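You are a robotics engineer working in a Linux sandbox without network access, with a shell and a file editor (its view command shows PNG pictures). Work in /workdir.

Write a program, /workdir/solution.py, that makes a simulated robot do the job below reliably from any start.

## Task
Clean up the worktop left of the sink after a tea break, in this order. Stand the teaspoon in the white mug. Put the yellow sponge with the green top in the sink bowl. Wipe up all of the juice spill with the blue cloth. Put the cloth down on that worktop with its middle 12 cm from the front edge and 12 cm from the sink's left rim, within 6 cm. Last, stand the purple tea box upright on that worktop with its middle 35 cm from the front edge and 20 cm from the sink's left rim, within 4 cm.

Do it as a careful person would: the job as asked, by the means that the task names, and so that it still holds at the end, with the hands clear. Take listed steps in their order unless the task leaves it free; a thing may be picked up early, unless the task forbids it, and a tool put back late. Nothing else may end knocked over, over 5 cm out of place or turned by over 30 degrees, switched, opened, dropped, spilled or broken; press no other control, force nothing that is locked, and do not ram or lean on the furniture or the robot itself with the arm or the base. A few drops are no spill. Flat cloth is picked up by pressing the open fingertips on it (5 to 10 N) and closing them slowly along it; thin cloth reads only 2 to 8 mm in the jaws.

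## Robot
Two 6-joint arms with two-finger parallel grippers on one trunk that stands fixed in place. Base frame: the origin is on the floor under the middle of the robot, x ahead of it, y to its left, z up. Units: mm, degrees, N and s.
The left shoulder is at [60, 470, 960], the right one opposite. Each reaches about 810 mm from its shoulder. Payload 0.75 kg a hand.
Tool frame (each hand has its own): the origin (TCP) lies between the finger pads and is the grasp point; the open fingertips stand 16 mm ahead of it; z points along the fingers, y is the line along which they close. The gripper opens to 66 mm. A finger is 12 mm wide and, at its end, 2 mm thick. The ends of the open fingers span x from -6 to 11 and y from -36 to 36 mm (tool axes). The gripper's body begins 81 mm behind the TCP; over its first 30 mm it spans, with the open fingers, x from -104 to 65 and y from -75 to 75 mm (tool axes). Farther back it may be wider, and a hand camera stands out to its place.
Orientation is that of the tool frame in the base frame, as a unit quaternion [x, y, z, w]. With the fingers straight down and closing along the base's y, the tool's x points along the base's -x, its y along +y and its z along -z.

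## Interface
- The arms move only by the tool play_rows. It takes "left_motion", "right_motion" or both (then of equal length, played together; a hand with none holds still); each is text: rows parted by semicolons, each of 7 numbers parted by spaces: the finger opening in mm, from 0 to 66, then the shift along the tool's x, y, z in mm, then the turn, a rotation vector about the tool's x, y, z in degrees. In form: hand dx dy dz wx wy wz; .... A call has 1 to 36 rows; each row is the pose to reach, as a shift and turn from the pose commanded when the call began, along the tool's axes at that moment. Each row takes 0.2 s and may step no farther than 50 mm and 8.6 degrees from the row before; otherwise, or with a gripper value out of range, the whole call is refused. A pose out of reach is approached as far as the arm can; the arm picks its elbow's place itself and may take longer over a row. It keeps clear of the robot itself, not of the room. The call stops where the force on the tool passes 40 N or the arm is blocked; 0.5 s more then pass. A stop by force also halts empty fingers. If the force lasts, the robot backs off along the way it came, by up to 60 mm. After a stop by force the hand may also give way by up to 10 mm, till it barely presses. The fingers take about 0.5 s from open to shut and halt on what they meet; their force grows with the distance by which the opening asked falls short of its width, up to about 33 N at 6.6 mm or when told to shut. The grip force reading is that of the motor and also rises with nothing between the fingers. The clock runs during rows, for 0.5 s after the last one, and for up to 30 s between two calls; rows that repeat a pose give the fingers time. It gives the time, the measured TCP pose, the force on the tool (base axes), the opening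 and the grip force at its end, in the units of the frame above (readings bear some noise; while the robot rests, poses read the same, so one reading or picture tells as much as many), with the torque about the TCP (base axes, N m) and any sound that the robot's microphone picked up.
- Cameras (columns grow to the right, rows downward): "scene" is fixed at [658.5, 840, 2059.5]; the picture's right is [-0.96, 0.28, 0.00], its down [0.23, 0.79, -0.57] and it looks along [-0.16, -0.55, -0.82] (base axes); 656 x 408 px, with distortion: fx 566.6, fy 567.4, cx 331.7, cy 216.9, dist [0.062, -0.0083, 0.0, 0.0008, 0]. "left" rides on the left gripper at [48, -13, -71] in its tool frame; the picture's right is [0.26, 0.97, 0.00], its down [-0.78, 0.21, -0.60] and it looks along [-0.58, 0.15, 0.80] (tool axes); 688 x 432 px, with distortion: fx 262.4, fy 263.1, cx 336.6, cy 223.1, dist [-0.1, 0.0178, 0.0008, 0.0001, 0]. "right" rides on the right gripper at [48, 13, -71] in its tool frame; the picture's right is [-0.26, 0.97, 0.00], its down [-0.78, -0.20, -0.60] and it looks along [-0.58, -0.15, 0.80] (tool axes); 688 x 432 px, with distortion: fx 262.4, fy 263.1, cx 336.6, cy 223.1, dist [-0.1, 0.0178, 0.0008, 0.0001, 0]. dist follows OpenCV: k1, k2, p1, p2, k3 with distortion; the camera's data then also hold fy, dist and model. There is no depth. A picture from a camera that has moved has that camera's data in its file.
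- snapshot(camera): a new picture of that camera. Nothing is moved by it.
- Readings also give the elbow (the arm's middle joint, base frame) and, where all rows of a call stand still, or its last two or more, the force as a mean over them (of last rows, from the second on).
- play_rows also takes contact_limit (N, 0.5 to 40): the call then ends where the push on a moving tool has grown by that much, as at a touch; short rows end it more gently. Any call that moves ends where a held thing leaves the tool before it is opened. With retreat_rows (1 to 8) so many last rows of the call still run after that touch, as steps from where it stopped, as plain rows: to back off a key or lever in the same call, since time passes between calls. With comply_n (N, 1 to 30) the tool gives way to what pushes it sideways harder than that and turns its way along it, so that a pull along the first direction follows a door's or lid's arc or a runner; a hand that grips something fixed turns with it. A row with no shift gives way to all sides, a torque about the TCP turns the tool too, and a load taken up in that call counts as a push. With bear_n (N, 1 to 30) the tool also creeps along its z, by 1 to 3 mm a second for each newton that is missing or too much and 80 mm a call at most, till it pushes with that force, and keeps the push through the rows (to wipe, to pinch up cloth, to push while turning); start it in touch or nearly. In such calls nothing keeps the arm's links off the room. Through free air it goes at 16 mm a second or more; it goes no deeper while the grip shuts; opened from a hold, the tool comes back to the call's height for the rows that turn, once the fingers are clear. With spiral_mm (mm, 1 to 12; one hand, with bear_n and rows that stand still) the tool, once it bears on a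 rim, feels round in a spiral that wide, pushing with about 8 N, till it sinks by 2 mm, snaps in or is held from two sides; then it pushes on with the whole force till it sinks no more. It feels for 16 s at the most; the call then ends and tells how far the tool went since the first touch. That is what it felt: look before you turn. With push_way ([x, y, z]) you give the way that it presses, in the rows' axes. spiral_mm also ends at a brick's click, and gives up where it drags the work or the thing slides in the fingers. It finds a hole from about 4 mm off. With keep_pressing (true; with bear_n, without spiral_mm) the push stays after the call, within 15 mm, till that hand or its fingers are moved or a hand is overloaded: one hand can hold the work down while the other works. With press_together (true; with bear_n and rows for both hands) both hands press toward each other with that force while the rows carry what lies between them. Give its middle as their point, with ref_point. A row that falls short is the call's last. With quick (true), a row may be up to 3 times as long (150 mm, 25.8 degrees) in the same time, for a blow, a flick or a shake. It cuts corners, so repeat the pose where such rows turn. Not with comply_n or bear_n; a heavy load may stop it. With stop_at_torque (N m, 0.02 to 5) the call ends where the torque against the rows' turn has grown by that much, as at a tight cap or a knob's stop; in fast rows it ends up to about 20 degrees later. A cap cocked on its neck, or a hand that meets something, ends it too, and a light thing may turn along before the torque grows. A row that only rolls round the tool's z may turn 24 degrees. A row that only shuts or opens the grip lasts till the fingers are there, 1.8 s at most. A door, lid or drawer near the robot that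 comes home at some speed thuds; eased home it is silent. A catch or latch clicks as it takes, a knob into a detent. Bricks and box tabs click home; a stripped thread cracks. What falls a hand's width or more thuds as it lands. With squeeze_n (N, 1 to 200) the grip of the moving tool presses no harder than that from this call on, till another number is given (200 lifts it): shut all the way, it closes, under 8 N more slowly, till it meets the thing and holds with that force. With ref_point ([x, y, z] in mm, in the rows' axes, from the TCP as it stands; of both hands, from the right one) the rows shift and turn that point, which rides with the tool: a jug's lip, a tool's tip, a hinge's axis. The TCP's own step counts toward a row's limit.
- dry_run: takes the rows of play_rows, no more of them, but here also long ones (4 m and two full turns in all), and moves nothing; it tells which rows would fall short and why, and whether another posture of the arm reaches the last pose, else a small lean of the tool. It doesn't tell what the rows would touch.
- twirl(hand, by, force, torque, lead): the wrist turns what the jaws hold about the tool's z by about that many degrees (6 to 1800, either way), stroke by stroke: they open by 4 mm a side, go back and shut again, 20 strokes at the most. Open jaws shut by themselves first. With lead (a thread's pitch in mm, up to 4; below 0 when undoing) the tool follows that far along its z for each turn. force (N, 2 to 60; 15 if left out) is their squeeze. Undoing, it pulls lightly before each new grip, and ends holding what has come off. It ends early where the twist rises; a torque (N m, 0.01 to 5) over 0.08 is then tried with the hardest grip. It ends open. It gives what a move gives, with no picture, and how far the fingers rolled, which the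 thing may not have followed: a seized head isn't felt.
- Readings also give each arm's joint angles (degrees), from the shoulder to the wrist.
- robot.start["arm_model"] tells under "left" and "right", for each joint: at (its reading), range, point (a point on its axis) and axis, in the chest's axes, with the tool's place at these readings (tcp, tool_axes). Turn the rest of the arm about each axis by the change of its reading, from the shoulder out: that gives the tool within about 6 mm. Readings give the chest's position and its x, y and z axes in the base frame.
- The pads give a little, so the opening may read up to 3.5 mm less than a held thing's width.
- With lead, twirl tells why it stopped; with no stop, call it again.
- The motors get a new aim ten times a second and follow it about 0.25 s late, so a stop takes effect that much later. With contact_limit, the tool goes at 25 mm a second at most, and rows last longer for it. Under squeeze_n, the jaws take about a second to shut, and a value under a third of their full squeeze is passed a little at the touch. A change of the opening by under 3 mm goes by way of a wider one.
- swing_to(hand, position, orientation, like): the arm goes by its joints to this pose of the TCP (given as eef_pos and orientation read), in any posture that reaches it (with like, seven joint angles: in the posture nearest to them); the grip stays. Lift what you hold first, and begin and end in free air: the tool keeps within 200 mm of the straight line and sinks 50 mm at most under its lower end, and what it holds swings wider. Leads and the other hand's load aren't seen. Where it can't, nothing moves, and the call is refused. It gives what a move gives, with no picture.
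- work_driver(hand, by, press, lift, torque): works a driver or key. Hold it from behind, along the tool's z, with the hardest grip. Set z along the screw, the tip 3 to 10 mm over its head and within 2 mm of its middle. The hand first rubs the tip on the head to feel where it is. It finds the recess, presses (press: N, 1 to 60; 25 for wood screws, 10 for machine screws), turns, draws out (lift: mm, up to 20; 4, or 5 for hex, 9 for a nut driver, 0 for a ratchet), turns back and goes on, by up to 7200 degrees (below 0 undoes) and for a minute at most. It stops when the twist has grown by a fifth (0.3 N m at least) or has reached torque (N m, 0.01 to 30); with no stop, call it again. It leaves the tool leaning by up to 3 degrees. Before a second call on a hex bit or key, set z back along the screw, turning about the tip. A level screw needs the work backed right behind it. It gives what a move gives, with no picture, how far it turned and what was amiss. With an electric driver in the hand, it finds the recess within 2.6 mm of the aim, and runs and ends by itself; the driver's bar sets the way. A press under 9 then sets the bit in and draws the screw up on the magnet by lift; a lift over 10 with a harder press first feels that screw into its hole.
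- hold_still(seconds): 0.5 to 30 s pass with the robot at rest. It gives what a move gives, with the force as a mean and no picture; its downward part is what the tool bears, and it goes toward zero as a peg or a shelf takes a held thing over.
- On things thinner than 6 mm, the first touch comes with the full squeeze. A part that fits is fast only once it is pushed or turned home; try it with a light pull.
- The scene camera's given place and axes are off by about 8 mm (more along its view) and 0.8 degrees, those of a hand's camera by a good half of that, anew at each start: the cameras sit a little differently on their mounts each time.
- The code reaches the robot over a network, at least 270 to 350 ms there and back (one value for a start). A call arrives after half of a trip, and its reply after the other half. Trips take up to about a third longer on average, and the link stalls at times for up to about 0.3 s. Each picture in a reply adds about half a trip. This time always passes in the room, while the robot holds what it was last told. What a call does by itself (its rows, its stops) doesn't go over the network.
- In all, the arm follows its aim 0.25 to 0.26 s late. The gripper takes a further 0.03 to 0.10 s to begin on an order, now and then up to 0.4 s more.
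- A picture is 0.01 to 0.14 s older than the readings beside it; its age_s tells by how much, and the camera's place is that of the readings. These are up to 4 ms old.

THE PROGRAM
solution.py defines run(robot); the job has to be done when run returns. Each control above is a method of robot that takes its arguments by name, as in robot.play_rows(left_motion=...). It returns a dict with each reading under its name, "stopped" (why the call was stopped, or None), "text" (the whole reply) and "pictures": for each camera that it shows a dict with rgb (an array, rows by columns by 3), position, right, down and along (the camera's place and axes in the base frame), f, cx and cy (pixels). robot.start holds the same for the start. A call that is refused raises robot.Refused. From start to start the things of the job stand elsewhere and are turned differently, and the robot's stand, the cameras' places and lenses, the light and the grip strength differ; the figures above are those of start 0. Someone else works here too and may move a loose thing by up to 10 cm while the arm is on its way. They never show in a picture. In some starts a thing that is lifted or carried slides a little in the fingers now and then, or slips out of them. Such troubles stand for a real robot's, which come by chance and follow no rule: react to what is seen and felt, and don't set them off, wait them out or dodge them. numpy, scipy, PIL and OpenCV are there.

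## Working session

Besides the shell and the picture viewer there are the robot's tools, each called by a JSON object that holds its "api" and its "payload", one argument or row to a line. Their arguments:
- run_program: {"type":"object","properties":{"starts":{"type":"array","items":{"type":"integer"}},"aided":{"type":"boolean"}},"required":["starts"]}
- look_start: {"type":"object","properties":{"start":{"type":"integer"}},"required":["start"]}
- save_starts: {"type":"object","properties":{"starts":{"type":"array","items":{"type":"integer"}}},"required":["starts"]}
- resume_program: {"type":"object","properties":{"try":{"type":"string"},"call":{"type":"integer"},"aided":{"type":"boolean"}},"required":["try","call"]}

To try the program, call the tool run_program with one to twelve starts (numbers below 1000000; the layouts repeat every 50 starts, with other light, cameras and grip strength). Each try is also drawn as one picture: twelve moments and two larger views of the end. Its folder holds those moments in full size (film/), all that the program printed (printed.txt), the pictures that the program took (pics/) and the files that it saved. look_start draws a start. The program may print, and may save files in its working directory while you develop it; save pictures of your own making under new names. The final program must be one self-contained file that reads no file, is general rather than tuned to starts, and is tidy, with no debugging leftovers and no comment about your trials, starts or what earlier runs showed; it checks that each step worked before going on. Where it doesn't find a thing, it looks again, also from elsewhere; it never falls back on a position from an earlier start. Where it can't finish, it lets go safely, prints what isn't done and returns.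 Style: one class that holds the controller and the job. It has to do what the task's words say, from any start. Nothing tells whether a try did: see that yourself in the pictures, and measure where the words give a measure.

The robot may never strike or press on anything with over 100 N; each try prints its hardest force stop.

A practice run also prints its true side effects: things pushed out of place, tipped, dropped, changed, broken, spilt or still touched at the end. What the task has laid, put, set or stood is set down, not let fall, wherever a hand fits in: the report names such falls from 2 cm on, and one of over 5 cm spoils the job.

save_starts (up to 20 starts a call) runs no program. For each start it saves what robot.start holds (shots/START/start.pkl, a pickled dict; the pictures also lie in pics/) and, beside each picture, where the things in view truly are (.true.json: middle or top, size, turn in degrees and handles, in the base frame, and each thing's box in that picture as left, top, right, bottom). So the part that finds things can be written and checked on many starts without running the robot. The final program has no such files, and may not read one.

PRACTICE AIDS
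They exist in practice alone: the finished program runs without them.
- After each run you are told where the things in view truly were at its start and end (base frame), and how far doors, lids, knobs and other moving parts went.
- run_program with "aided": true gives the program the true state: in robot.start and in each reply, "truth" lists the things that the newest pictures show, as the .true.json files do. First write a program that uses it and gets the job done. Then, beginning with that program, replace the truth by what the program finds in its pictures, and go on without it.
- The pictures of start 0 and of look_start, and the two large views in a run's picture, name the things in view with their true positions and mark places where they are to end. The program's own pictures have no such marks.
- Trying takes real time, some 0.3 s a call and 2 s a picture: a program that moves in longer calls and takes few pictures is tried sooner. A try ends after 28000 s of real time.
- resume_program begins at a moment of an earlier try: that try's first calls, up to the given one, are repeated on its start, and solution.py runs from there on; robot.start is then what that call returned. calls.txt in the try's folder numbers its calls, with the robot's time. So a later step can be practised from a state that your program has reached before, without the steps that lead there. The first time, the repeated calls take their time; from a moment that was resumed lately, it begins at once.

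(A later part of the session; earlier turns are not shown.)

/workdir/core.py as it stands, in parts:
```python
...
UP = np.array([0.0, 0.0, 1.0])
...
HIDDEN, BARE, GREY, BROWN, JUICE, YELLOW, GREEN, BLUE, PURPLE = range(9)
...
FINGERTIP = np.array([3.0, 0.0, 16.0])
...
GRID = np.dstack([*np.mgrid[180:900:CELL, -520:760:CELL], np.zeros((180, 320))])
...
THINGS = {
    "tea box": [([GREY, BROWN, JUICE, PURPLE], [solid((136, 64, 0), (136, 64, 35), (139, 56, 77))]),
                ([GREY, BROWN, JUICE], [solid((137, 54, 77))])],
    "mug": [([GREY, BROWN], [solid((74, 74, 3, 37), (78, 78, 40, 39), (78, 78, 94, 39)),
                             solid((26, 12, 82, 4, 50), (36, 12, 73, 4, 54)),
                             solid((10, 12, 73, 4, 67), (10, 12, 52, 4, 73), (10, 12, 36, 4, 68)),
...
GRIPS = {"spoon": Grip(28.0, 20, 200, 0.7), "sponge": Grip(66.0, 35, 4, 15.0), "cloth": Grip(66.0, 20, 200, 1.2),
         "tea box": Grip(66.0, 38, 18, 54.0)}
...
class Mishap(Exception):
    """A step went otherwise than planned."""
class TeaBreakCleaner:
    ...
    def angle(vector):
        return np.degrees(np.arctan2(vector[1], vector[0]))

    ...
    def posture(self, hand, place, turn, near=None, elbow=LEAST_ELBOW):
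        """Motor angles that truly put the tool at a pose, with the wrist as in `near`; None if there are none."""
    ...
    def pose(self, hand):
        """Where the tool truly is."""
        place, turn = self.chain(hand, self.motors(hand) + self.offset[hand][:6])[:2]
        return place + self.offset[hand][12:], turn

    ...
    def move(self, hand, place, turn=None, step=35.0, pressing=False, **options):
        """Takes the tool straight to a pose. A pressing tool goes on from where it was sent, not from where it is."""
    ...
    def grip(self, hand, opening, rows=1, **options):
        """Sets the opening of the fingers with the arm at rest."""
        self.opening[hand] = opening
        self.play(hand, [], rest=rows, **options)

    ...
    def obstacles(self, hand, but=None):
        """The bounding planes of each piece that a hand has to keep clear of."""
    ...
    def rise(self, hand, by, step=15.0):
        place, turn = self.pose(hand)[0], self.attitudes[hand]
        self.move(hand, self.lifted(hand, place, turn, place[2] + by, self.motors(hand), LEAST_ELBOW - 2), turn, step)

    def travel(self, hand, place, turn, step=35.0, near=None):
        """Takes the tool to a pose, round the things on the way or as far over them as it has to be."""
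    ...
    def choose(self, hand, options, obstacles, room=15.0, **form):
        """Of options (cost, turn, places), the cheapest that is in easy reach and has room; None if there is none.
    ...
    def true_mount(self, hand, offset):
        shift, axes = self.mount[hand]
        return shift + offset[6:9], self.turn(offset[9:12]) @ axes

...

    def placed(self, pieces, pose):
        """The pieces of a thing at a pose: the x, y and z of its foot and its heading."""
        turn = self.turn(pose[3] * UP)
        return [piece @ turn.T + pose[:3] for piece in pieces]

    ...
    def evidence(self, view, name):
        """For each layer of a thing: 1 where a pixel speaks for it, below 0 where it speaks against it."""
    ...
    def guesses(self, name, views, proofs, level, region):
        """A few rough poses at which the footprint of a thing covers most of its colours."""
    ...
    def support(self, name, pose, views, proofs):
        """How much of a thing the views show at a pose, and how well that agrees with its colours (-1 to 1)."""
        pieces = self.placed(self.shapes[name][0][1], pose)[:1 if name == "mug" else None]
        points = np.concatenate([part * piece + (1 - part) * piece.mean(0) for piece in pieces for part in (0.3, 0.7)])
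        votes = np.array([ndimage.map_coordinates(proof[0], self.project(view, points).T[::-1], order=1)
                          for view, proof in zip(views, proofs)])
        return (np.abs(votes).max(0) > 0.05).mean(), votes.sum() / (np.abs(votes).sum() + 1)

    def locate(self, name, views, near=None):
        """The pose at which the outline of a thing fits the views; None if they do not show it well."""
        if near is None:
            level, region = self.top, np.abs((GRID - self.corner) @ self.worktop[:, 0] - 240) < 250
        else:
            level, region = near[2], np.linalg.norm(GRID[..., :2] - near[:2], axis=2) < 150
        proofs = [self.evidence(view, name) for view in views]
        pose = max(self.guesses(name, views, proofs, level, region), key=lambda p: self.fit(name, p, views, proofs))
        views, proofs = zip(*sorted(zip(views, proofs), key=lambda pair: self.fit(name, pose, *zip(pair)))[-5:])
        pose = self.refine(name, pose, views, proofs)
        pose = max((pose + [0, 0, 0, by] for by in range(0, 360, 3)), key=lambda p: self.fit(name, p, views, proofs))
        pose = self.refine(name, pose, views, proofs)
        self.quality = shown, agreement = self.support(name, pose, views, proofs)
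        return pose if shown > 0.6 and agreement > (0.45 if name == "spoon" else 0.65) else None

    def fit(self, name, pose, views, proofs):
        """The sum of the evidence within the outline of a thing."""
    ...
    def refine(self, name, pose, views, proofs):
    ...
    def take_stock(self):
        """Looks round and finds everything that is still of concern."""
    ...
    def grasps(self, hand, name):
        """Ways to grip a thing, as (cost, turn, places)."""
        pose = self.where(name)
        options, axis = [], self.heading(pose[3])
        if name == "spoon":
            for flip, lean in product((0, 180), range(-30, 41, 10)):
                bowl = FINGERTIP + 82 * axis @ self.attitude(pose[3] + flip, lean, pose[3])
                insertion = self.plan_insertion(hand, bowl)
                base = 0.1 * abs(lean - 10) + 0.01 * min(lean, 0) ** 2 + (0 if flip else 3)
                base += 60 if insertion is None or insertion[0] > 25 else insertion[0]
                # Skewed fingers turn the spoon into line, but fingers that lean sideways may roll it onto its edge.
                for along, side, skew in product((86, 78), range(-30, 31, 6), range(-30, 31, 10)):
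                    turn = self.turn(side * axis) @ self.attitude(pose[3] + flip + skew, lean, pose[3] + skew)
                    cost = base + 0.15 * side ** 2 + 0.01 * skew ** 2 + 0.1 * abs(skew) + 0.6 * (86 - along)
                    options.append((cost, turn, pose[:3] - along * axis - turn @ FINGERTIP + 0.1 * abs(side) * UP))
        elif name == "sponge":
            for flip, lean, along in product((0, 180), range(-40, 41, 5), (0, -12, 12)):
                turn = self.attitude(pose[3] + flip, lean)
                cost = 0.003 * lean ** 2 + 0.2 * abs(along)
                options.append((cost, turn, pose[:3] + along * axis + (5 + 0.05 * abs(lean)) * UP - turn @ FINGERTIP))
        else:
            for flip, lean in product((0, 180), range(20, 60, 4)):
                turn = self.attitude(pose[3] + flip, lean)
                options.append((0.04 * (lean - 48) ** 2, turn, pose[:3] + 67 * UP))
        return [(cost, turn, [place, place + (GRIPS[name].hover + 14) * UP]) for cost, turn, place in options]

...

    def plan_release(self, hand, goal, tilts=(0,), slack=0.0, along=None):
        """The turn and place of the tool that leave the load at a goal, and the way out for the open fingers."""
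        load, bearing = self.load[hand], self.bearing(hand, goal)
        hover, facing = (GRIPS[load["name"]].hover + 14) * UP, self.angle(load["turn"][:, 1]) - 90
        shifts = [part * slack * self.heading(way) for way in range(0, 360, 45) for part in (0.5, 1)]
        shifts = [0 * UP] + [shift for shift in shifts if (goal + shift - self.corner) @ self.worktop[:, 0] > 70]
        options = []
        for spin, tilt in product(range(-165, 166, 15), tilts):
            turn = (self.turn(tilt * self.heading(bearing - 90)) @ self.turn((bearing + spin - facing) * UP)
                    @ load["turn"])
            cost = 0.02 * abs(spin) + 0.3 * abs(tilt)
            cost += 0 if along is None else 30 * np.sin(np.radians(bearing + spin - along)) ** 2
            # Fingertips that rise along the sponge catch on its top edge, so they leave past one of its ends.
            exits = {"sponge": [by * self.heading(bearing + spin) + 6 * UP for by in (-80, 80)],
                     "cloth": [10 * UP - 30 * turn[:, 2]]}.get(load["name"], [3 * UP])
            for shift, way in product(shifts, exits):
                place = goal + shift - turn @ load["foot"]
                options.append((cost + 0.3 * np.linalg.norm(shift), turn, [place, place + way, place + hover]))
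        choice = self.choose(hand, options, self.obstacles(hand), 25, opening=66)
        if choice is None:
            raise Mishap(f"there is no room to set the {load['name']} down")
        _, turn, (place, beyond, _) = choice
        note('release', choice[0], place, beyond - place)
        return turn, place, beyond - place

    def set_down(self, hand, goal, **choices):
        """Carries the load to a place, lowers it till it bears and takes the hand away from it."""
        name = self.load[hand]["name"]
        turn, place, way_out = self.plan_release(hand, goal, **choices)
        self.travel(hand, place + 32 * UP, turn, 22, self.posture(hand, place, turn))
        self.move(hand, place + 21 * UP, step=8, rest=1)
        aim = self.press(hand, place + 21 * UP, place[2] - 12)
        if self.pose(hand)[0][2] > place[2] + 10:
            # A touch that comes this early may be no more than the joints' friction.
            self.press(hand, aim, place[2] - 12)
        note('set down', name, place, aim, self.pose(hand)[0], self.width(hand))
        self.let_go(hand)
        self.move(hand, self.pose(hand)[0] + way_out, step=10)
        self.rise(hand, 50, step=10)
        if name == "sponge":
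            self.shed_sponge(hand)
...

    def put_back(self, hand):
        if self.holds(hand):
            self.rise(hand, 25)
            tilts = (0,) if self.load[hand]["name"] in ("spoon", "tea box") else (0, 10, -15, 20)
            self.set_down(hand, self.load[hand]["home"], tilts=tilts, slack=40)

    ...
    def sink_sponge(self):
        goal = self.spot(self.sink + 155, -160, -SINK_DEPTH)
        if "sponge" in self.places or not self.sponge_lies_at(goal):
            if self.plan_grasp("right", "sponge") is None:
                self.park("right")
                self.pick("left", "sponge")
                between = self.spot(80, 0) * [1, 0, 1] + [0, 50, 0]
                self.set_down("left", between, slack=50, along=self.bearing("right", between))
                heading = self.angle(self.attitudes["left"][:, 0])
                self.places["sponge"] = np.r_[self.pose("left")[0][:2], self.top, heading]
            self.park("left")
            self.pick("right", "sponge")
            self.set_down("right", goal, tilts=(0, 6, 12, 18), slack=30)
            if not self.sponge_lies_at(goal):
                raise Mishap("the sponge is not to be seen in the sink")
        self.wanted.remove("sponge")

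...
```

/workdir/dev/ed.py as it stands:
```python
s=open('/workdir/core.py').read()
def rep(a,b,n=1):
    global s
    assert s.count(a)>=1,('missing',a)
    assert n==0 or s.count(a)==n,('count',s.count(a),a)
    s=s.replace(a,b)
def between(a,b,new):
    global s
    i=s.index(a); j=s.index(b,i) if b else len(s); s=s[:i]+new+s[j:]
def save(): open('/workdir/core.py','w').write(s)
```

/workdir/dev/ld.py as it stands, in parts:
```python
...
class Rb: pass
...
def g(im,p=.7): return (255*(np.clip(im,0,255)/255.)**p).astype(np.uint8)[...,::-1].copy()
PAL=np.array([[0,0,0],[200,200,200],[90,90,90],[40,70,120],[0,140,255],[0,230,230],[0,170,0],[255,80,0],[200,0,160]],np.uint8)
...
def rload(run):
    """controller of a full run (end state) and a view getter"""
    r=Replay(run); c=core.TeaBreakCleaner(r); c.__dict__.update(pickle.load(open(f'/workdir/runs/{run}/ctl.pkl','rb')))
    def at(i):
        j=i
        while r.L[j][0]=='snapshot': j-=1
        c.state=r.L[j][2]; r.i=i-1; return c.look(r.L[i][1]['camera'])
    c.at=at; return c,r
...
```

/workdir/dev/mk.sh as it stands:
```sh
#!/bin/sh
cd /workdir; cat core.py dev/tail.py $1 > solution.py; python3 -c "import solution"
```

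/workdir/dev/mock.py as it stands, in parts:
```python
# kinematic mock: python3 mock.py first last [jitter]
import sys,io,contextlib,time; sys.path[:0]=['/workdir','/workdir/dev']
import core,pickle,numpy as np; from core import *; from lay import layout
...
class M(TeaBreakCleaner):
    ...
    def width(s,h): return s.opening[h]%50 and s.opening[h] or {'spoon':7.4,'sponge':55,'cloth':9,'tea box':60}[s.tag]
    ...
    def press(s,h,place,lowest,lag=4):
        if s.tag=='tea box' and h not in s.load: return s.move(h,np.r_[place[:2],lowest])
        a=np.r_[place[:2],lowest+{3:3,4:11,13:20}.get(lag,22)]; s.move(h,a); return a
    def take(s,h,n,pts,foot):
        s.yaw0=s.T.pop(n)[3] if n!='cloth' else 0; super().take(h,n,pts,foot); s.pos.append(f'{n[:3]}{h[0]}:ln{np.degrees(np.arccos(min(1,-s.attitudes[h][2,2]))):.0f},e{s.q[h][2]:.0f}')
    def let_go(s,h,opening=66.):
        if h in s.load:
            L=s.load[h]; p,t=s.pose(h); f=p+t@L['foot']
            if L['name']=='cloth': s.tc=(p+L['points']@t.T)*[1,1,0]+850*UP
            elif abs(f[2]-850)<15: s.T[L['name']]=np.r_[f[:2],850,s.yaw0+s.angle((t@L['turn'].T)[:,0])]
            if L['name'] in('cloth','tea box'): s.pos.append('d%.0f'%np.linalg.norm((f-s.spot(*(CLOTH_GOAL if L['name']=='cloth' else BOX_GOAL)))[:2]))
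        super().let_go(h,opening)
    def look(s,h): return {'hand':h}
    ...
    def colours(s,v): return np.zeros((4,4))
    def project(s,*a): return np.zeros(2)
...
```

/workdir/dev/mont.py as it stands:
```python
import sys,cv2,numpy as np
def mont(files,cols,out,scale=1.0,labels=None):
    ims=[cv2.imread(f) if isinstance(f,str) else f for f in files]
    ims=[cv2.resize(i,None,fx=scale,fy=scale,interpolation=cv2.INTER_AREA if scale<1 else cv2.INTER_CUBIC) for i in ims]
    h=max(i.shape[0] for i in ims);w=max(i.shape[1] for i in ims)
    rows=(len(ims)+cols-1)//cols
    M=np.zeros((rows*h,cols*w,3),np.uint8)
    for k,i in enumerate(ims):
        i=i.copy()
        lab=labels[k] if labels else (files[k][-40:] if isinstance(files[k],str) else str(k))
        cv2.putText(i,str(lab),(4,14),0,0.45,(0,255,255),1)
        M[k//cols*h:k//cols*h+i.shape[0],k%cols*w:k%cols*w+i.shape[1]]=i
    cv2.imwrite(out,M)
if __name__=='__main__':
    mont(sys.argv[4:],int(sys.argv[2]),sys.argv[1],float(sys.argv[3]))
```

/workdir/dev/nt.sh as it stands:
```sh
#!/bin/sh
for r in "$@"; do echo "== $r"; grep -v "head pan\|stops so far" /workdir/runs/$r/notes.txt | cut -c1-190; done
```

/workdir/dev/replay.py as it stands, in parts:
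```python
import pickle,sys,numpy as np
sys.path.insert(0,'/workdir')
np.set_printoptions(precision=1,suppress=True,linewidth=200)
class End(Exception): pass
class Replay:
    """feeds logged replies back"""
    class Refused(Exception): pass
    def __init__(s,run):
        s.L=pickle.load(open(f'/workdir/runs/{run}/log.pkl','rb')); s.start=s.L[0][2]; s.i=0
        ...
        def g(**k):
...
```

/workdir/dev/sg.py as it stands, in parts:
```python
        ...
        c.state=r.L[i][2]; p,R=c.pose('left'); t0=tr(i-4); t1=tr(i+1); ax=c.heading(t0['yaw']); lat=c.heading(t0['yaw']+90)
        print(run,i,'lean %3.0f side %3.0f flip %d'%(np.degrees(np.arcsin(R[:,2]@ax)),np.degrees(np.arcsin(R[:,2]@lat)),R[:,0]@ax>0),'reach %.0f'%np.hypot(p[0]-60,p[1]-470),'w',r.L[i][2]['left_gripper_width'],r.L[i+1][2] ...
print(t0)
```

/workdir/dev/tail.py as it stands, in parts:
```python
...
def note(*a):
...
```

```bash
cd /workdir && cat > /tmp/p5.py <<'EOF'
import sys; sys.path.insert(0,'/workdir/dev')
from ed import *
rep('base += 60 if insertion is None or insertion[0] > 25 else insertion[0]','base += 30 if insertion is None else insertion[0]')
rep('0.15 * side ** 2','0.25 * side ** 2')
between('    def plan_release(self','    def put_back(','''    def plan_release(self, hand, goal, tilts=(0,), slack=0.0, along=None):
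        """The turn and place of the tool that leave the load at a goal, and the way out for the open fingers."""
        load, bearing = self.load[hand], self.bearing(hand, goal)
        hover, facing = (GRIPS[load["name"]].hover + 14) * UP, self.angle(load["turn"][:, 1]) - 90
        feet = [goal] + [goal + part * slack * self.heading(way) for way in range(0, 360, 45) for part in (0.5, 1)]
        least_depth, options = min(self.depth(goal) - 1, 60), []
        for spin, tilt in product(range(-165, 166, 15), tilts):
            turn = (self.turn(tilt * self.heading(bearing - 90)) @ self.turn((bearing + spin - facing) * UP)
                    @ load["turn"])
            cost = 0.02 * abs(spin) + 0.3 * abs(tilt)
            cost += 0 if along is None else 30 * np.sin(np.radians(bearing + spin - along)) ** 2
            # Fingertips that rise along the sponge catch on its top edge, so they leave past one of its ends.
            ways = {"sponge": [by * self.heading(bearing + spin) + 6 * UP for by in (-80, 80)],
                    "cloth": [10 * UP - 30 * turn[:, 2]]}.get(load["name"], [3 * UP])
            for foot, way in product(feet, ways):
                place = foot - turn @ load["foot"]
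                if min(self.depth(foot), self.depth(foot + way)) > least_depth:
                    options.append((cost + 0.3 * np.linalg.norm(foot - goal), turn,
                                    [place, place + way, place + way + hover, place + hover]))
        choice = self.choose(hand, options, self.obstacles(hand), 25, opening=66)
        if choice is None:
            raise Mishap(f"there is no room to set the {load['name']} down")
        _, turn, (place, beyond, _, _) = choice
        note('release', choice[0], place, beyond - place)
        return turn, place, beyond - place

    def set_down(self, hand, goal, **choices):
        """Carries the load to a place, lowers it till it bears and takes the hand away; gives where it is left."""
        load = self.load[hand]
        turn, place, way_out = self.plan_release(hand, goal, **choices)
        self.travel(hand, place + 32 * UP, turn, 22, self.posture(hand, place, turn))
        self.move(hand, place + 21 * UP, step=8, rest=1)
        aim = self.press(hand, place + 21 * UP, place[2] - 12)
        if self.pose(hand)[0][2] > place[2] + 10:
            # A touch that comes this early may be no more than the joints' friction.
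            self.press(hand, aim, place[2] - 12)
        note('set down', load['name'], place, aim, self.pose(hand)[0], self.width(hand))
        self.let_go(hand)
        self.move(hand, self.pose(hand)[0] + way_out, step=10)
        if load["name"] == "sponge":
            self.shed_sponge(hand, way_out * [1, 1, 0])
        else:
            self.rise(hand, 50, step=10)
        return np.r_[place + turn @ load["foot"], self.angle(turn[:, 1]) - 90]

    def shed_sponge(self, hand, way_out):
        """Makes sure that the sponge does not cling to a fingertip, while it cannot yet fall far from it."""
        low, turn = self.pose(hand)[0], self.attitudes[hand]

        def clings(side):
            self.move(hand, low + 42 * UP + 12 * side * turn[:, 1], step=12, rest=1)
            view = self.look(hand)
            tip = self.project(view, FINGERTIP + [0, 33 * side, 0], self.true_mount(hand, self.offset[hand]))
            pixels = np.argwhere(np.isin(self.colours(view), [GREEN, YELLOW]))[:, ::-1]
            note('clings', side, (np.linalg.norm(pixels - tip, axis=1) < 18).sum())
            return (np.linalg.norm(pixels - tip, axis=1) < 18).sum() > 15

        for height in (16, 0, 20, 24, 0, 18, 22, 0, 26, 28):
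            self.move(hand, low + 44 * UP, step=10)
            if not (clings(1) or clings(-1)):
                return
            self.move(hand, low + height * UP, step=12)
            if height:
                self.grip(hand, 34.0, 2)
                self.grip(hand, 66.0, 2)
            else:
                low, way_out = low - way_out, -way_out
                self.move(hand, low, step=10)
        raise Mishap("the sponge clings to the fingers")

''')
rep('''    def placed(self, pieces, pose):''','''    def depth(self, places):
        """How far places lie behind the worktop's front edge."""
        return (places - self.corner) @ self.worktop[:, 0]

    def placed(self, pieces, pose):''')
rep('np.abs((GRID - self.corner) @ self.worktop[:, 0] - 240) < 250','np.abs(self.depth(GRID) - 240) < 250')
rep('''                self.set_down("left", between, slack=50, along=self.bearing("right", between))
                heading = self.angle(self.attitudes["left"][:, 0])
                self.places["sponge"] = np.r_[self.pose("left")[0][:2], self.top, heading]
''','''                self.places["sponge"] = self.set_down("left", between, slack=50, along=self.bearing("right", between))
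''')
save()
EOF
python3 /tmp/p5.py; cd dev; sed -i "s/'reach %.0f'%np/'skew %.0f'%((c.angle(R[:,1])-t0['yaw'])%180-90),'reach %.0f'%np/" sg.py;  python3 sg.py 019 021 022 | grep -v "name\|skew -\?[0-4] "; sed -i "s/s.pos.append(f'{n\[:3\]}{h\[0\]}:ln/s.pos.append((f'sk{(s.angle(s.attitudes[h][:,1])-s.yaw0)%180-90:.0f},sd{np.degrees(np.arcsin(s.attitudes[h][2,1])):.0f},' if n=='spoon' else '')+f'{n[:3]}{h[0]}:ln/" mock.py; (python3 mock.py 0 9 > /tmp/m1.txt 2>&1 &); python3 mock.py 10 19 > /tmp/m2.txt 2>&1; sleep 10; cat /tmp/m1.txt /tmp/m2.txt
```

```text
021_start61 58 lean  10 side   1 flip 0 skew 5 reach 563 w 7.2 7.2 tilt 13 13
022_start68 50 lean  -9 side  12 flip 1 skew -29 reach 620 w 1.3 1.3 tilt 0 96
0  sk0,sd0,spol:ln10,e82 spor:ln10,e55 clol:ln45,e54 d0 teal:ln48,e72 d0   11s
1  sk-0,sd0,spol:ln0,e82 spol:ln0,e58 spor:ln20,e61 clol:ln45,e64 d0 teal:ln48,e132 d0   10s
2  sk-0,sd0,spol:ln0,e60 spor:ln25,e55 clol:ln45,e54 d0 teal:ln48,e61 d0   8s
3  sk0,sd0,spol:ln0,e62 spor:ln30,e60 clol:ln45,e54 d0 teal:ln48,e79 d16   10s
4  sk0,sd0,spol:ln0,e82 spor:ln10,e62 clol:ln45,e53 d0 teal:ln44,e134 d0   10s
5  sk-0,sd0,spol:ln0,e58 spor:ln0,e65 clol:ln45,e48 d15 teal:ln44,e130 d0 {'folded@insert_sp<stand_spo': -152, 'folded@rise<insert_sp<stand_spo': -152}  10s
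6  sk0,sd-0,spol:ln10,e72 spor:ln40,e52 clol:ln45,e64 d0 teal:ln48,e139 d0   11s
7  sk10,sd0,spol:ln0,e54 spor:ln40,e50 clol:ln45,e54 d0 teal:ln48,e116 d0 {'hit tea box@wipe_spil': -5}  8s
8  sk0,sd0,spol:ln0,e47 spol:ln0,e73 spor:ln25,e58 clol:ln45,e54 d0 teal:ln48,e130 d8 {'elbow@clings<shed_spon<set_down<sink_spon': 36}  9s
9  sk0,sd-0,spol:ln10,e49 spor:ln15,e56 clol:ln45,e53 d0 teal:ln48,e125 d0   8s
10  sk0,sd0,spol:ln10,e92 spor:ln10,e57 clol:ln45,e65 d0 teal:ln48,e130 d0   10s
11  sk0,sd0,spol:ln0,e68 spor:ln5,e55 clol:ln45,e48 d0 teal:ln48,e128 d0   9s
12  sk0,sd-0,spol:ln20,e49 spol:ln0,e67 spor:ln25,e61 clol:ln45,e48 d0 teal:ln48,e123 d0   10s
13  sk0,sd0,spol:ln0,e77 spor:ln10,e59 clol:ln45,e48 d0 teal:ln48,e80 d0   9s
14  sk0,sd0,spol:ln0,e81 spor:ln15,e55 clol:ln45,e64 d0 teal:ln48,e138 d0   9s
15  sk0,sd0,spol:ln10,e69 spor:ln10,e61 clol:ln45,e53 d0 teal:ln48,e127 d0   9s
16  sk0,sd0,spol:ln10,e76 spor:ln10,e56 clol:ln45,e53 d0 teal:ln48,e90 d0   10s
17  sk0,sd-6,spol:ln6,e50 spor:ln10,e48 clol:ln45,e53 d0 teal:ln48,e73 d0   9s
18  sk-20,sd-6,spol:ln13,e44 spor:ln10,e55 clol:ln45,e48 d0 teal:ln48,e132 d0   10s
19  sk0,sd-0,spol:ln40,e77 spor:ln20,e54 clol:ln45,e48 d30 teal:ln48,e92 d0 {'top@press<pick<pick<stand_spo': 6, 'top@pick<pick<stand_spo': 3, 'top@rise<pick<pick<stand_spo': 3}  10s
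```

```bash
cd /workdir && sh dev/mk.sh && cp core.py dev/core_v5.py
```

```text
(no output)
```

{"api": "run_program", "payload": {
  "starts": [157,165,167,168,169,162,151,158],
  "aided": true
}}

```text
start 157: the program ran to its end; ended at 401 s after 224 calls; force stops 0; side effects: none; picture: runs/023_start157/film.png
truly, at the start (base frame, mm): teaspoon middle [477.0, 83.0, 857.0], turned -113.0 degrees; mug white top [665.0, 377.0, 857.0], turned 76.0 degrees; sponge middle [379.0, 99.0, 866.0]; sink bowl top [676.0, -267.0, 712.0], turned -90.0 degrees; blue cloth middle [394.0, -153.0, 856.0], its own corners [[345.0, -40.0, 851.0], [347.0, -58.0, 860.0], [361.0, -43.0, 857.0], [359.0, -48.0, 855.0]], 27% lying open; tea box middle [446.0, 201.0, 889.0], turned 0.0 degrees; mug middle [669.0, 394.0, 897.0], turned 76.0 degrees
truly, at the end (base frame, mm): teaspoon middle [680.0, 369.0, 918.0], turned 156.0 degrees; sponge middle [603.0, -289.0, 724.0]; sink bowl top [676.0, -267.0, 712.0], turned -90.0 degrees; blue cloth middle [471.0, 54.0, 863.0], its own corners [[378.0, -22.0, 851.0], [385.0, -6.0, 872.0], [371.0, -1.0, 867.0], [380.0, -6.0, 865.0]], 24% lying open; tea box middle [685.0, 149.0, 889.0], turned -27.0 degrees
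truly, parts that move: tap lever turns from 0 (shut) to 24 (open) degrees: -0 at the start, -0 to -0 on the way, -0 at the end; tap spout turns from 0 (shut) to 100 (open) degrees: 0 at the start, 0 to 0 on the way, 0 at the end
The job is done.

start 165: the program ran to its end; ended at 555 s after 306 calls; force stops 0; side effects: none; picture: runs/023_start165/film.png
truly, at the start (base frame, mm): teaspoon middle [411.0, 175.0, 857.0], turned 97.0 degrees; mug white top [565.0, 340.0, 857.0], turned 21.0 degrees; sponge middle [350.0, 22.0, 866.0]; sink bowl top [625.0, -317.0, 712.0], turned -90.0 degrees; blue cloth middle [344.0, -203.0, 856.0], its own corners [[295.0, -90.0, 851.0], [297.0, -108.0, 860.0], [311.0, -93.0, 857.0], [309.0, -98.0, 855.0]], 27% lying open; tea box middle [327.0, 170.0, 889.0], turned -90.0 degrees; mug middle [582.0, 346.0, 897.0], turned 21.0 degrees
truly, at the end (base frame, mm): teaspoon middle [583.0, 335.0, 919.0], turned 167.0 degrees; sponge middle [556.0, -258.0, 726.0]; sink bowl top [625.0, -317.0, 712.0], turned -90.0 degrees; blue cloth middle [415.0, 11.0, 867.0], its own corners [[351.0, -65.0, 853.0], [328.0, -34.0, 899.0], [316.0, -33.0, 893.0], [326.0, -37.0, 890.0]], 20% lying open; tea box middle [634.0, 99.0, 889.0], turned -33.0 degrees; mug middle [582.0, 346.0, 897.0], turned 21.0 degrees
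truly, parts that move: tap lever turns from 0 (shut) to 24 (open) degrees: -0 at the start, -0 to -0 on the way, -0 at the end; left sink cupboard door turns from 0 (shut) to 105 (open) degrees: 0 at the start, 0 to 0 on the way, 0 at the end; tap spout turns from 0 (shut) to 100 (open) degrees: 0 at the start, 0 to 0 on the way, 0 at the end
stand the teaspoon in the mug: it found no way there; nothing moved
The job is done.

start 167: the program ran to its end; ended at 405 s after 218 calls; force stops 0; side effects: none; picture: runs/023_start167/film.png
truly, at the start (base frame, mm): teaspoon middle [468.0, 104.0, 857.0], turned -173.0 degrees; sponge middle [389.0, -10.0, 866.0]; sink bowl top [626.0, -317.0, 712.0], turned -90.0 degrees; blue cloth middle [344.0, -203.0, 856.0], its own corners [[295.0, -90.0, 851.0], [297.0, -108.0, 860.0], [311.0, -93.0, 857.0], [309.0, -98.0, 855.0]], 27% lying open; left worktop top [638.0, 530.0, 850.0], turned -90.0 degrees; tea box middle [329.0, 147.0, 889.0], turned -109.0 degrees; mug middle [433.0, 412.0, 897.0], turned 168.0 degrees
truly, at the end (base frame, mm): teaspoon middle [460.0, 390.0, 920.0], turned 112.0 degrees; sponge middle [570.0, -255.0, 725.0]; sink bowl top [626.0, -317.0, 712.0], turned -90.0 degrees; blue cloth middle [400.0, 21.0, 865.0], its own corners [[422.0, 137.0, 867.0], [436.0, 116.0, 883.0], [457.0, 115.0, 882.0], [449.0, 113.0, 880.0]], 23% lying open; left worktop top [638.0, 530.0, 850.0], turned -90.0 degrees; tea box middle [631.0, 99.0, 889.0], turned 147.0 degrees; mug middle [433.0, 412.0, 897.0], turned 168.0 degrees
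truly, parts that move: tap lever turns from 0 (shut) to 24 (open) degrees: -0 at the start, -0 to -0 on the way, -0 at the end; left sink cupboard door turns from 0 (shut) to 105 (open) degrees: 0 at the start, 0 to 0 on the way, 0 at the end; tap spout turns from 0 (shut) to 100 (open) degrees: 0 at the start, 0 to 0 on the way, 0 at the end
The job is done.

start 168: the program ran to its end; ended at 812 s after 440 calls; force stops 0; side effects: none; picture: runs/023_start168/film.png
truly, at the start (base frame, mm): teaspoon middle [574.0, 157.0, 857.0], turned -139.0 degrees; mug white top [590.0, 337.0, 857.0], turned -90.0 degrees; sponge middle [351.0, 20.0, 866.0]; sink bowl top [625.0, -317.0, 712.0], turned -90.0 degrees; blue cloth middle [344.0, -203.0, 856.0], its own corners [[295.0, -90.0, 851.0], [297.0, -108.0, 860.0], [311.0, -93.0, 857.0], [309.0, -98.0, 855.0]], 27% lying open; left worktop top [638.0, 530.0, 850.0], turned -90.0 degrees; tea box middle [357.0, 180.0, 889.0], turned -67.0 degrees; mug middle [590.0, 319.0, 897.0], turned -90.0 degrees
truly, at the end (base frame, mm): teaspoon middle [481.0, 153.0, 857.0], turned 158.0 degrees; mug white top [590.0, 337.0, 857.0], turned -90.0 degrees; sponge middle [565.0, -261.0, 725.0]; sink bowl top [625.0, -317.0, 712.0], turned -90.0 degrees; blue cloth middle [407.0, 6.0, 867.0], its own corners [[312.0, -54.0, 864.0], [309.0, -14.0, 899.0], [299.0, -15.0, 892.0], [306.0, -20.0, 891.0]], 21% lying open; left worktop top [638.0, 530.0, 850.0], turned -90.0 degrees; tea box middle [633.0, 96.0, 889.0], turned -34.0 degrees; mug middle [590.0, 319.0, 897.0], turned -90.0 degrees
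truly, parts that move: tap lever turns from 0 (shut) to 24 (open) degrees: -0 at the start, -0 to -0 on the way, -0 at the end; left sink cupboard door turns from 0 (shut) to 105 (open) degrees: 0 at the start, 0 to 0 on the way, 0 at the end; tap spout turns from 0 (shut) to 100 (open) degrees: 0 at the start, 0 to 0 on the way, 0 at the end
stand the teaspoon in the mug: the spoon has turned in the fingers
stand the teaspoon in the mug: the spoon is not to be seen
stand the teaspoon in the mug: the spoon is not to be seen
stand the teaspoon in the mug: the spoon is not to be seen
stand the teaspoon in the mug: the spoon is not to be seen
Not done: stand the teaspoon in the mug

start 169: the program ran to its end; ended at 378 s after 215 calls; force stops 0; side effects: none; picture: runs/023_start169/film.png
truly, at the start (base frame, mm): teaspoon middle [478.0, 105.0, 857.0], turned -106.0 degrees; sponge middle [447.0, -21.0, 866.0]; sink bowl top [626.0, -317.0, 712.0], turned -90.0 degrees; blue cloth middle [344.0, -203.0, 856.0], its own corners [[295.0, -90.0, 851.0], [297.0, -108.0, 860.0], [311.0, -93.0, 857.0], [309.0, -98.0, 855.0]], 27% lying open; left worktop top [638.0, 530.0, 850.0], turned -90.0 degrees; tea box middle [350.0, 107.0, 889.0], turned -126.0 degrees; mug middle [399.0, 310.0, 897.0], turned 21.0 degrees
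truly, at the end (base frame, mm): sponge middle [555.0, -263.0, 725.0]; sink bowl top [626.0, -317.0, 712.0], turned -90.0 degrees; blue cloth middle [396.0, 8.0, 857.0], its own corners [[424.0, 129.0, 851.0], [428.0, 107.0, 859.0], [442.0, 112.0, 855.0], [435.0, 112.0, 854.0]], 27% lying open; left worktop top [638.0, 530.0, 850.0], turned -90.0 degrees; tea box middle [636.0, 101.0, 889.0], turned -33.0 degrees; mug middle [399.0, 310.0, 897.0], turned 21.0 degrees
truly, parts that move: tap lever turns from 0 (shut) to 24 (open) degrees: -0 at the start, -0 to -0 on the way, -0 at the end; left sink cupboard door turns from 0 (shut) to 105 (open) degrees: 0 at the start, 0 to 0 on the way, 0 at the end; tap spout turns from 0 (shut) to 100 (open) degrees: 0 at the start, 0 to 0 on the way, 0 at the end
The job is done.

start 162: the program ran to its end; ended at 1217 s after 656 calls; force stops 0; side effects: none; picture: runs/023_start162/film.png
truly, at the start (base frame, mm): teaspoon middle [514.0, 14.0, 857.0], turned -90.0 degrees; mug white top [602.0, 270.0, 857.0], turned -61.0 degrees; sponge middle [388.0, 64.0, 866.0]; sink bowl top [625.0, -317.0, 712.0], turned -90.0 degrees; blue cloth middle [344.0, -203.0, 856.0], its own corners [[295.0, -90.0, 851.0], [297.0, -108.0, 860.0], [311.0, -93.0, 857.0], [309.0, -98.0, 855.0]], 27% lying open; left worktop top [638.0, 530.0, 850.0], turned -90.0 degrees; tea box middle [383.0, 176.0, 889.0], turned 174.0 degrees; mug middle [611.0, 254.0, 897.0], turned -61.0 degrees
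truly, at the end (base frame, mm): teaspoon middle [704.0, 143.0, 859.0], turned -73.0 degrees; mug white top [590.0, 288.0, 857.0], turned -68.0 degrees; sponge middle [552.0, -254.0, 726.0]; sink bowl top [625.0, -317.0, 712.0], turned -90.0 degrees; blue cloth middle [404.0, 24.0, 865.0], its own corners [[309.0, -22.0, 851.0], [318.0, -23.0, 880.0], [304.0, -19.0, 878.0], [312.0, -22.0, 872.0]], 21% lying open; left worktop top [638.0, 530.0, 850.0], turned -90.0 degrees; tea box middle [634.0, 92.0, 891.0], turned 162.0 degrees; mug middle [596.0, 272.0, 897.0], turned -68.0 degrees
truly, parts that move: tap lever turns from 0 (shut) to 24 (open) degrees: -0 at the start, -0 to -0 on the way, -0 at the end; tap spout turns from 0 (shut) to 100 (open) degrees: 0 at the start, 0 to 0 on the way, 0 at the end
stand the teaspoon in the mug: the spoon does not stay in its place
stand the teaspoon in the mug: the left hand cannot get at the spoon
stand the teaspoon in the mug: the left hand cannot get at the spoon
stand the teaspoon in the mug: the left hand cannot get at the spoon
stand the teaspoon in the mug: the left hand cannot get at the spoon
wipe up the juice: some juice is left
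Not done: stand the teaspoon in the mug

start 151: the program ran to its end; ended at 444 s after 241 calls; force stops 0; side effects: none; picture: runs/023_start151/film.png
truly, at the start (base frame, mm): teaspoon middle [491.0, 179.0, 857.0], turned -6.0 degrees; mug white top [588.0, 416.0, 857.0], turned -108.0 degrees; sponge middle [389.0, 38.0, 866.0]; sink bowl top [625.0, -267.0, 712.0], turned -90.0 degrees; blue cloth middle [344.0, -153.0, 856.0], its own corners [[295.0, -40.0, 851.0], [297.0, -58.0, 860.0], [311.0, -43.0, 857.0], [309.0, -48.0, 855.0]], 27% lying open; tea box middle [321.0, 216.0, 889.0], turned 89.0 degrees; mug middle [583.0, 399.0, 897.0], turned -108.0 degrees
truly, at the end (base frame, mm): teaspoon middle [603.0, 404.0, 919.0], turned 144.0 degrees; mug white top [588.0, 416.0, 857.0], turned -108.0 degrees; sponge middle [554.0, -209.0, 742.0]; sink bowl top [625.0, -267.0, 712.0], turned -90.0 degrees; blue cloth middle [411.0, 62.0, 862.0], its own corners [[309.0, -3.0, 854.0], [328.0, 0.0, 882.0], [314.0, 3.0, 879.0], [317.0, 8.0, 870.0]], 24% lying open; tea box middle [633.0, 147.0, 889.0], turned 151.0 degrees; mug middle [583.0, 399.0, 897.0], turned -108.0 degrees
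truly, parts that move: tap spout turns from 0 (shut) to 100 (open) degrees: 0 at the start, 0 to 0 on the way, 0 at the end; tap lever turns from 0 (shut) to 24 (open) degrees: -0 at the start, -0 to -0 on the way, -0 at the end
The job is done.

start 158: the program ran to its end; ended at 760 s after 419 calls; force stops 2, the hardest at 40 N; side effects: none; picture: runs/023_start158/film.png
truly, at the start (base frame, mm): teaspoon middle [524.0, 186.0, 857.0], turned 88.0 degrees; mug white top [621.0, 321.0, 857.0], turned 108.0 degrees; sponge middle [399.0, 96.0, 866.0]; sink bowl top [676.0, -267.0, 712.0], turned -90.0 degrees; blue cloth middle [394.0, -153.0, 856.0], its own corners [[345.0, -40.0, 851.0], [347.0, -58.0, 860.0], [361.0, -43.0, 857.0], [359.0, -48.0, 855.0]], 27% lying open; left worktop top [688.0, 580.0, 850.0], turned -90.0 degrees; tea box middle [413.0, 231.0, 889.0], turned 170.0 degrees; mug middle [615.0, 338.0, 897.0], turned 108.0 degrees
truly, at the end (base frame, mm): teaspoon middle [630.0, 302.0, 920.0], turned 124.0 degrees; mug white top [621.0, 321.0, 857.0], turned 108.0 degrees; sponge middle [601.0, -212.0, 726.0]; sink bowl top [676.0, -267.0, 712.0], turned -90.0 degrees; blue cloth middle [459.0, 61.0, 862.0], its own corners [[343.0, 96.0, 851.0], [360.0, 89.0, 864.0], [357.0, 107.0, 860.0], [359.0, 99.0, 859.0]], 23% lying open; left worktop top [688.0, 580.0, 850.0], turned -90.0 degrees; tea box middle [678.0, 144.0, 889.0], turned 168.0 degrees
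truly, parts that move: tap spout turns from 0 (shut) to 100 (open) degrees: 0 at the start, 0 to 0 on the way, 0 at the end; tap lever turns from 0 (shut) to 24 (open) degrees: -0 at the start, -0 to -0 on the way, -0 at the end
stand the teaspoon in the mug: the left arm was stopped: stopped in row 9 (left hand): the held thing left the tool; the commanded pose is now the measured one
stand the teaspoon in the mug: the spoon is not to be seen
stand the teaspoon in the mug: the spoon has turned in the fingers
The job is done.
```

```bash
cd /workdir; cd dev; for r in 168 162 165 158; do sh nt.sh 023_start$r | grep -v "level\|clings\|cloth\|tea box\|box at\|sponge\|0.00 0.00" | cut -c1-260; done; python3 sg.py 023 | grep -v name
```

```text
== 023_start168
40 spoon found [539.5 121.6 850.  222.5] closer [-1.6 -4.2  0.   1. ] 0.99 shift [ 3.5 -2.  -0.6]
50 spoon gripped [0.5 0.8 0.3] 1.40
53 release 0.20 [515.1 153.2 866.3] [0. 0. 3.]
64 set down spoon [515.1 153.2 866.3] [515.1 153.2 860.3] [514.7 152.7 866.1] 1.40
314 release 1.83 [ 551.9 -265.   733.6] [ 79.3 -10.3   6. ]
370 wipe [  0.   0. -21.] [554.8 -28.6 875.4]
383 juice left 0
384 release 4.38 [381.8   9.9 869.1] [-21.8  -2.8  30.4]
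423 release 0.05 [633.6  93.7 916. ] [0. 0. 3.]
== 023_start162
40 spoon found [513.5 -33.5 850.  270. ] closer [   0. -100.    0.    0.] 0.00 shift [86.6 -0.  50. ]
295 release 13.92 [380.   70.6 869.3] [-33.  -72.9   6. ]
325 release 3.91 [ 551.5 -263.6  733.7] [ -9.7 -79.4   6. ]
375 wipe [  0.   0. -15.] [565.1 -34.  879.9]
388 juice left 127
402 wipe [  0.   0. -21.] [631.6  36.9 878.2]
415 juice left 123
429 wipe [  0.   0. -21.] [631.6  40.6 878.2]
442 juice left 123
456 wipe [  0.   0. -21.] [633.9  39.2 878.6]
469 juice left 123
483 wipe [  0.   0. -21.] [631.6  38.  878.1]
496 juice left 121
510 wipe [  0.   0. -21.] [633.6  40.2 877.8]
523 juice left 120
525 release 4.09 [380.7  22.7 874.3] [-21.6   3.   30.6]
598 release 4.06 [402.5  21.8 872.7] [-21.7   3.1  30.5]
640 release 1.69 [631.2  96.5 917.9] [0. 0. 3.]
== 023_start165
40 spoon found [409.3 215.7 850.   96.5] closer [-0.1  1.   0.  -0.5] 0.97 shift [ 1.  -0.8  0.2]
52 spoon gripped [-1.5  1.3 -0.1] 7.60
53 insertion 4.09
54 t 101.10 ["left hand out of reach, approached as far as the arm can: row 18 (row 18: the arm can't take that pose from this posture; short by 21.0 mm and 6.0 degrees)"]
56 release 2.65 [462.1 120.  865.1] [0. 0. 3.]
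66 set down spoon [462.1 120.  865.1] [462.1 120.  862.1] [460.4 119.  865.2] 7.60
117 handle [  1.    0.2   0.  189. ] 0.00 -0.00
124 spoon found [423.4 205.1 850.  113. ] closer [-0.6  1.4  0.   0. ] 0.33 shift [ 1.5 -0.   0. ]
136 spoon gripped [0.2 2.5 0.8] 7.60
137 insertion 4.13
152 spoon down [567.  335.4 963.5] [ 0.9 -0.6 -2.4]
164 handle [  2.8  -1.3   0.  345. ] 1.00 1.00
175 release 2.33 [ 554.8 -263.6  733.5] [ 79.3 -10.4   6. ]
220 t 400.80 ['stopped in row 1 (left hand): the held thing left the tool; the commanded pose is now the measured one']
236 wipe [  0.   0. -21.] [554.2 -29.2 875.7]
249 juice left 0
250 release 4.65 [386.3   9.1 870.6] [-20.3  -8.4  30.4]
289 release 0.07 [636.8  95.1 917.7] [0. 0. 3.]
== 023_start158
40 spoon found [521.  232.5 850.   87.5] closer [ 1.   0.5  0.  -0.5] 0.98 shift [0.5 0.2 0. ]
49 spoon gripped [-0.6  0.2 -3.2] 6.90
50 insertion 3.61
51 t 97.90 ['stopped in row 9 (left hand): the held thing left the tool; the commanded pose is now the measured one']
155 spoon found [495.3 206.6 850.   63. ] closer [ 0.4 -0.2  0.   0. ] 0.80 shift [-0.2 -0.5  0. ]
166 spoon gripped [ 1.3 -0.2 -0.7] 1.30
169 release 80.02 [388.8 331.9 866.7] [0. 0. 3.]
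180 set down spoon [388.8 331.9 866.7] [388.8 331.9 860.7] [389.  331.2 864.9] 1.20
238 spoon found [460.  297.4 850.  334.5] closer [-0.7 -0.2  0.   0. ] 0.98 shift [ 0.5 -0.5 -0.1]
251 spoon gripped [-1.4 -1.5  1.6] 7.50
252 insertion 5.85
265 spoon down [616.8 319.1 964.8] [-0.2 -0.3  3.9]
278 handle [  1.2  -2.2   0.  299. ] 1.00 0.97
289 release 4.45 [ 596.8 -220.5  733.9] [ -6.2 -79.8   6. ]
349 wipe [  0.   0. -21.] [617.4  50.2 875.4]
362 juice left 0
363 release 3.76 [446.9  68.6 874.6] [-21.    5.9  30.6]
402 release 4.59 [673.  141.  916.6] [0. 0. 3.]
023_start151 52 lean  11 side  -1 flip 0 skew -1 reach 490 w 7.5 7.5 tilt 0 3
023_start157 56 lean   0 side   0 flip 1 skew 10 reach 556 w 7.6 7.5 tilt 0 2
023_start158 49 lean  -0 side  -0 flip 1 skew -1 reach 562 w 6.9 6.9 tilt 0 3
023_start158 166 lean   9 side  -5 flip 0 skew -24 reach 521 w 1.3 1.2 tilt 18 92
023_start158 251 lean  11 side  -1 flip 0 skew -2 reach 352 w 7.5 7.5 tilt 18 18
023_start165 52 lean   9 side  -1 flip 1 skew -0 reach 500 w 7.6 7.6 tilt 0 3
023_start165 136 lean  -1 side  -0 flip 1 skew -1 reach 529 w 7.6 7.5 tilt 0 2
023_start167 53 lean  -1 side   6 flip 1 skew 0 reach 577 w 7.4 7.4 tilt 0 3
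023_start168 50 lean -10 side   9 flip 1 skew -18 reach 611 w 1.4 1.4 tilt 0 97
023_start169 50 lean  41 side   0 flip 1 skew 0 reach 532 w 7.4 7.4 tilt 0 5
```

```bash
cd /workdir/dev; cat > t22.py <<'EOF'
from ld import *
def truth(r,i,name):
    while i>=0:
        for t in r.L[i][2].get('truth') or []:
            if t['name']==name: return t
        i-=1
def stock(run,after):
    c,r=rload(run); I=[i for i in range(after,len(r.L)) if r.L[i][0]=='snapshot'][:16]; c.views=[c.at(i) for i in I]
    c.survey=lambda:0; c.wanted=list(core.THINGS); c.load={}; c.attempt=0; c.shapes['sponge']=core.THINGS['sponge']; c.take_stock(); return c,r,I
if __name__=='__main__':
  S=[]
  for run,after in (('023_start168',64),('023_start158',52)):
    c,r,I=stock(run,after); t=truth(r,I[-1],'teaspoon'); p=np.r_[t['centre'][:2],850,t['yaw']]; p[:3]+=45*c.heading(p[3]); print(c.places,c.quality,p,t['tilt'])
    P=[c.evidence(v,'spoon') for v in c.views]; print('true fit',c.fit('spoon',p,c.views,P))
    G=list(c.guesses('spoon',c.views,P,850,np.abs(c.depth(core.GRID)-240)<250)); F=[c.fit('spoon',q,c.views,P) for q in G]
    print([(G[k],int(F[k])) for k in np.argsort(F)[-4:]])
    q=c.refine('spoon',p,c.views,P); print(q,c.fit('spoon',q,c.views,P),c.support('spoon',q,c.views,P))
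    for k in (9,13):
        v=c.views[k]; S+=[g(v['rgb']),PAL[c.colours(v)]]
  mont(S,4,'/workdir/v/a.jpg',0.62)
EOF
python3 t22.py; python3 tr.py 023_start162 35 60 | grep "|" | cut -c1-120; python3 tr.py 023_start165 53 56 q | cut -c1-150;  python3 tr.py 023_start158 49 54 q | cut -c1-150
```

```text
{'tea box': array([357.6, 177.3, 850. , 113. ]), 'mug': array([592. , 332.5, 850. , 270. ]), 'sponge': array([350.7,  16.5, 850. , 114. ])} (np.float64(0.49137931034482757), np.float32(0.39518133)) [439.3 169.9 850.  158. ] 5
true fit 729.0007987795656
[(array([440., 164., 850., 330.]), 2611), (array([440., 168., 850.,   0.]), 2611), (array([440., 168., 850., 350.]), 2827), (array([440., 164., 850., 340.]), 2940)]
[438.  166.6 850.  158. ] 2245.137094576646 (np.float64(1.0), np.float32(-0.13120592))
{'tea box': array([410. , 231.7, 850. , 169. ]), 'mug': array([615.9, 321. , 850. , 107.5]), 'sponge': array([393. ,  96. , 850. ,   1.5])} (np.float64(0.2543103448275862), np.float32(0.99193835)) [496.6 209.4 850.   67. ] 18
true fit -1060.0241071577204
[(array([492., 216., 850., 330.]), 385), (array([496., 208., 850.,  60.]), 426), (array([488., 208., 850., 350.]), 476), (array([488., 208., 850.,   0.]), 490)]
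[494.8 208.1 850.   63.5] 1340.7004361237616 (np.float64(1.0), np.float32(0.58763963))
37 l 5 514 61 896 ln 30 F 1 -1 4 w 28.0    | teaspoon 578 20 857 -92 6
38 l 3 513 63 890 ln 30 F 2 -2 5 w 28.0    | teaspoon 622 13 857 -132 0
53 l 5 419 125 882 ln 11 F -4 3 -10 w 7.6 q 47 40 64 -10 87 -36   | teaspoon 411 176 876 96 3
54 l 22 479 294 1054 ln 65 F -6 -1 2 w 7.6 q 24 -11 126 -47 2 20   | teaspoon 480 316 1011 98 73
55 l 1 479 294 1054 ln 65 F -4 -1 3 w 7.6 q 24 -11 126 -47 2 20  
56 l 6 480 292 1063 ln 75 F 1 -4 6 w 7.6 q 18 -10 130 -45 -17 37   | teaspoon 480 294 1016 154 84
49 l 2 517 143 869 ln 1 F -13 8 2 w 6.9 q 34 48 50 3 80 -53   | teaspoon 524 185 857 88 3
50 l 5 518 143 899 ln 0 F -4 4 -8 w 6.9 q 34 48 45 3 86 -52   | teaspoon 523 185 887 88 3
51 l 24 509 164 970 ln 4 F -20 14 -7 w 0.2 q 33 37 51 3 86 -49 STOP  | teaspoon 479 168 857 67 18
52 l 1 509 164 970 ln 4 F -17 12 -5 w 0.2 q 33 37 51 3 86 -49  
53 l 2 508 163 969 ln 4 F -14 9 -3 w 65.6 q 33 38 51 3 87 -49  
54 l 5 510 162 1012 ln 3 F -24 18 -10 w 65.6 q 33 41 37 3 98 -48  
```

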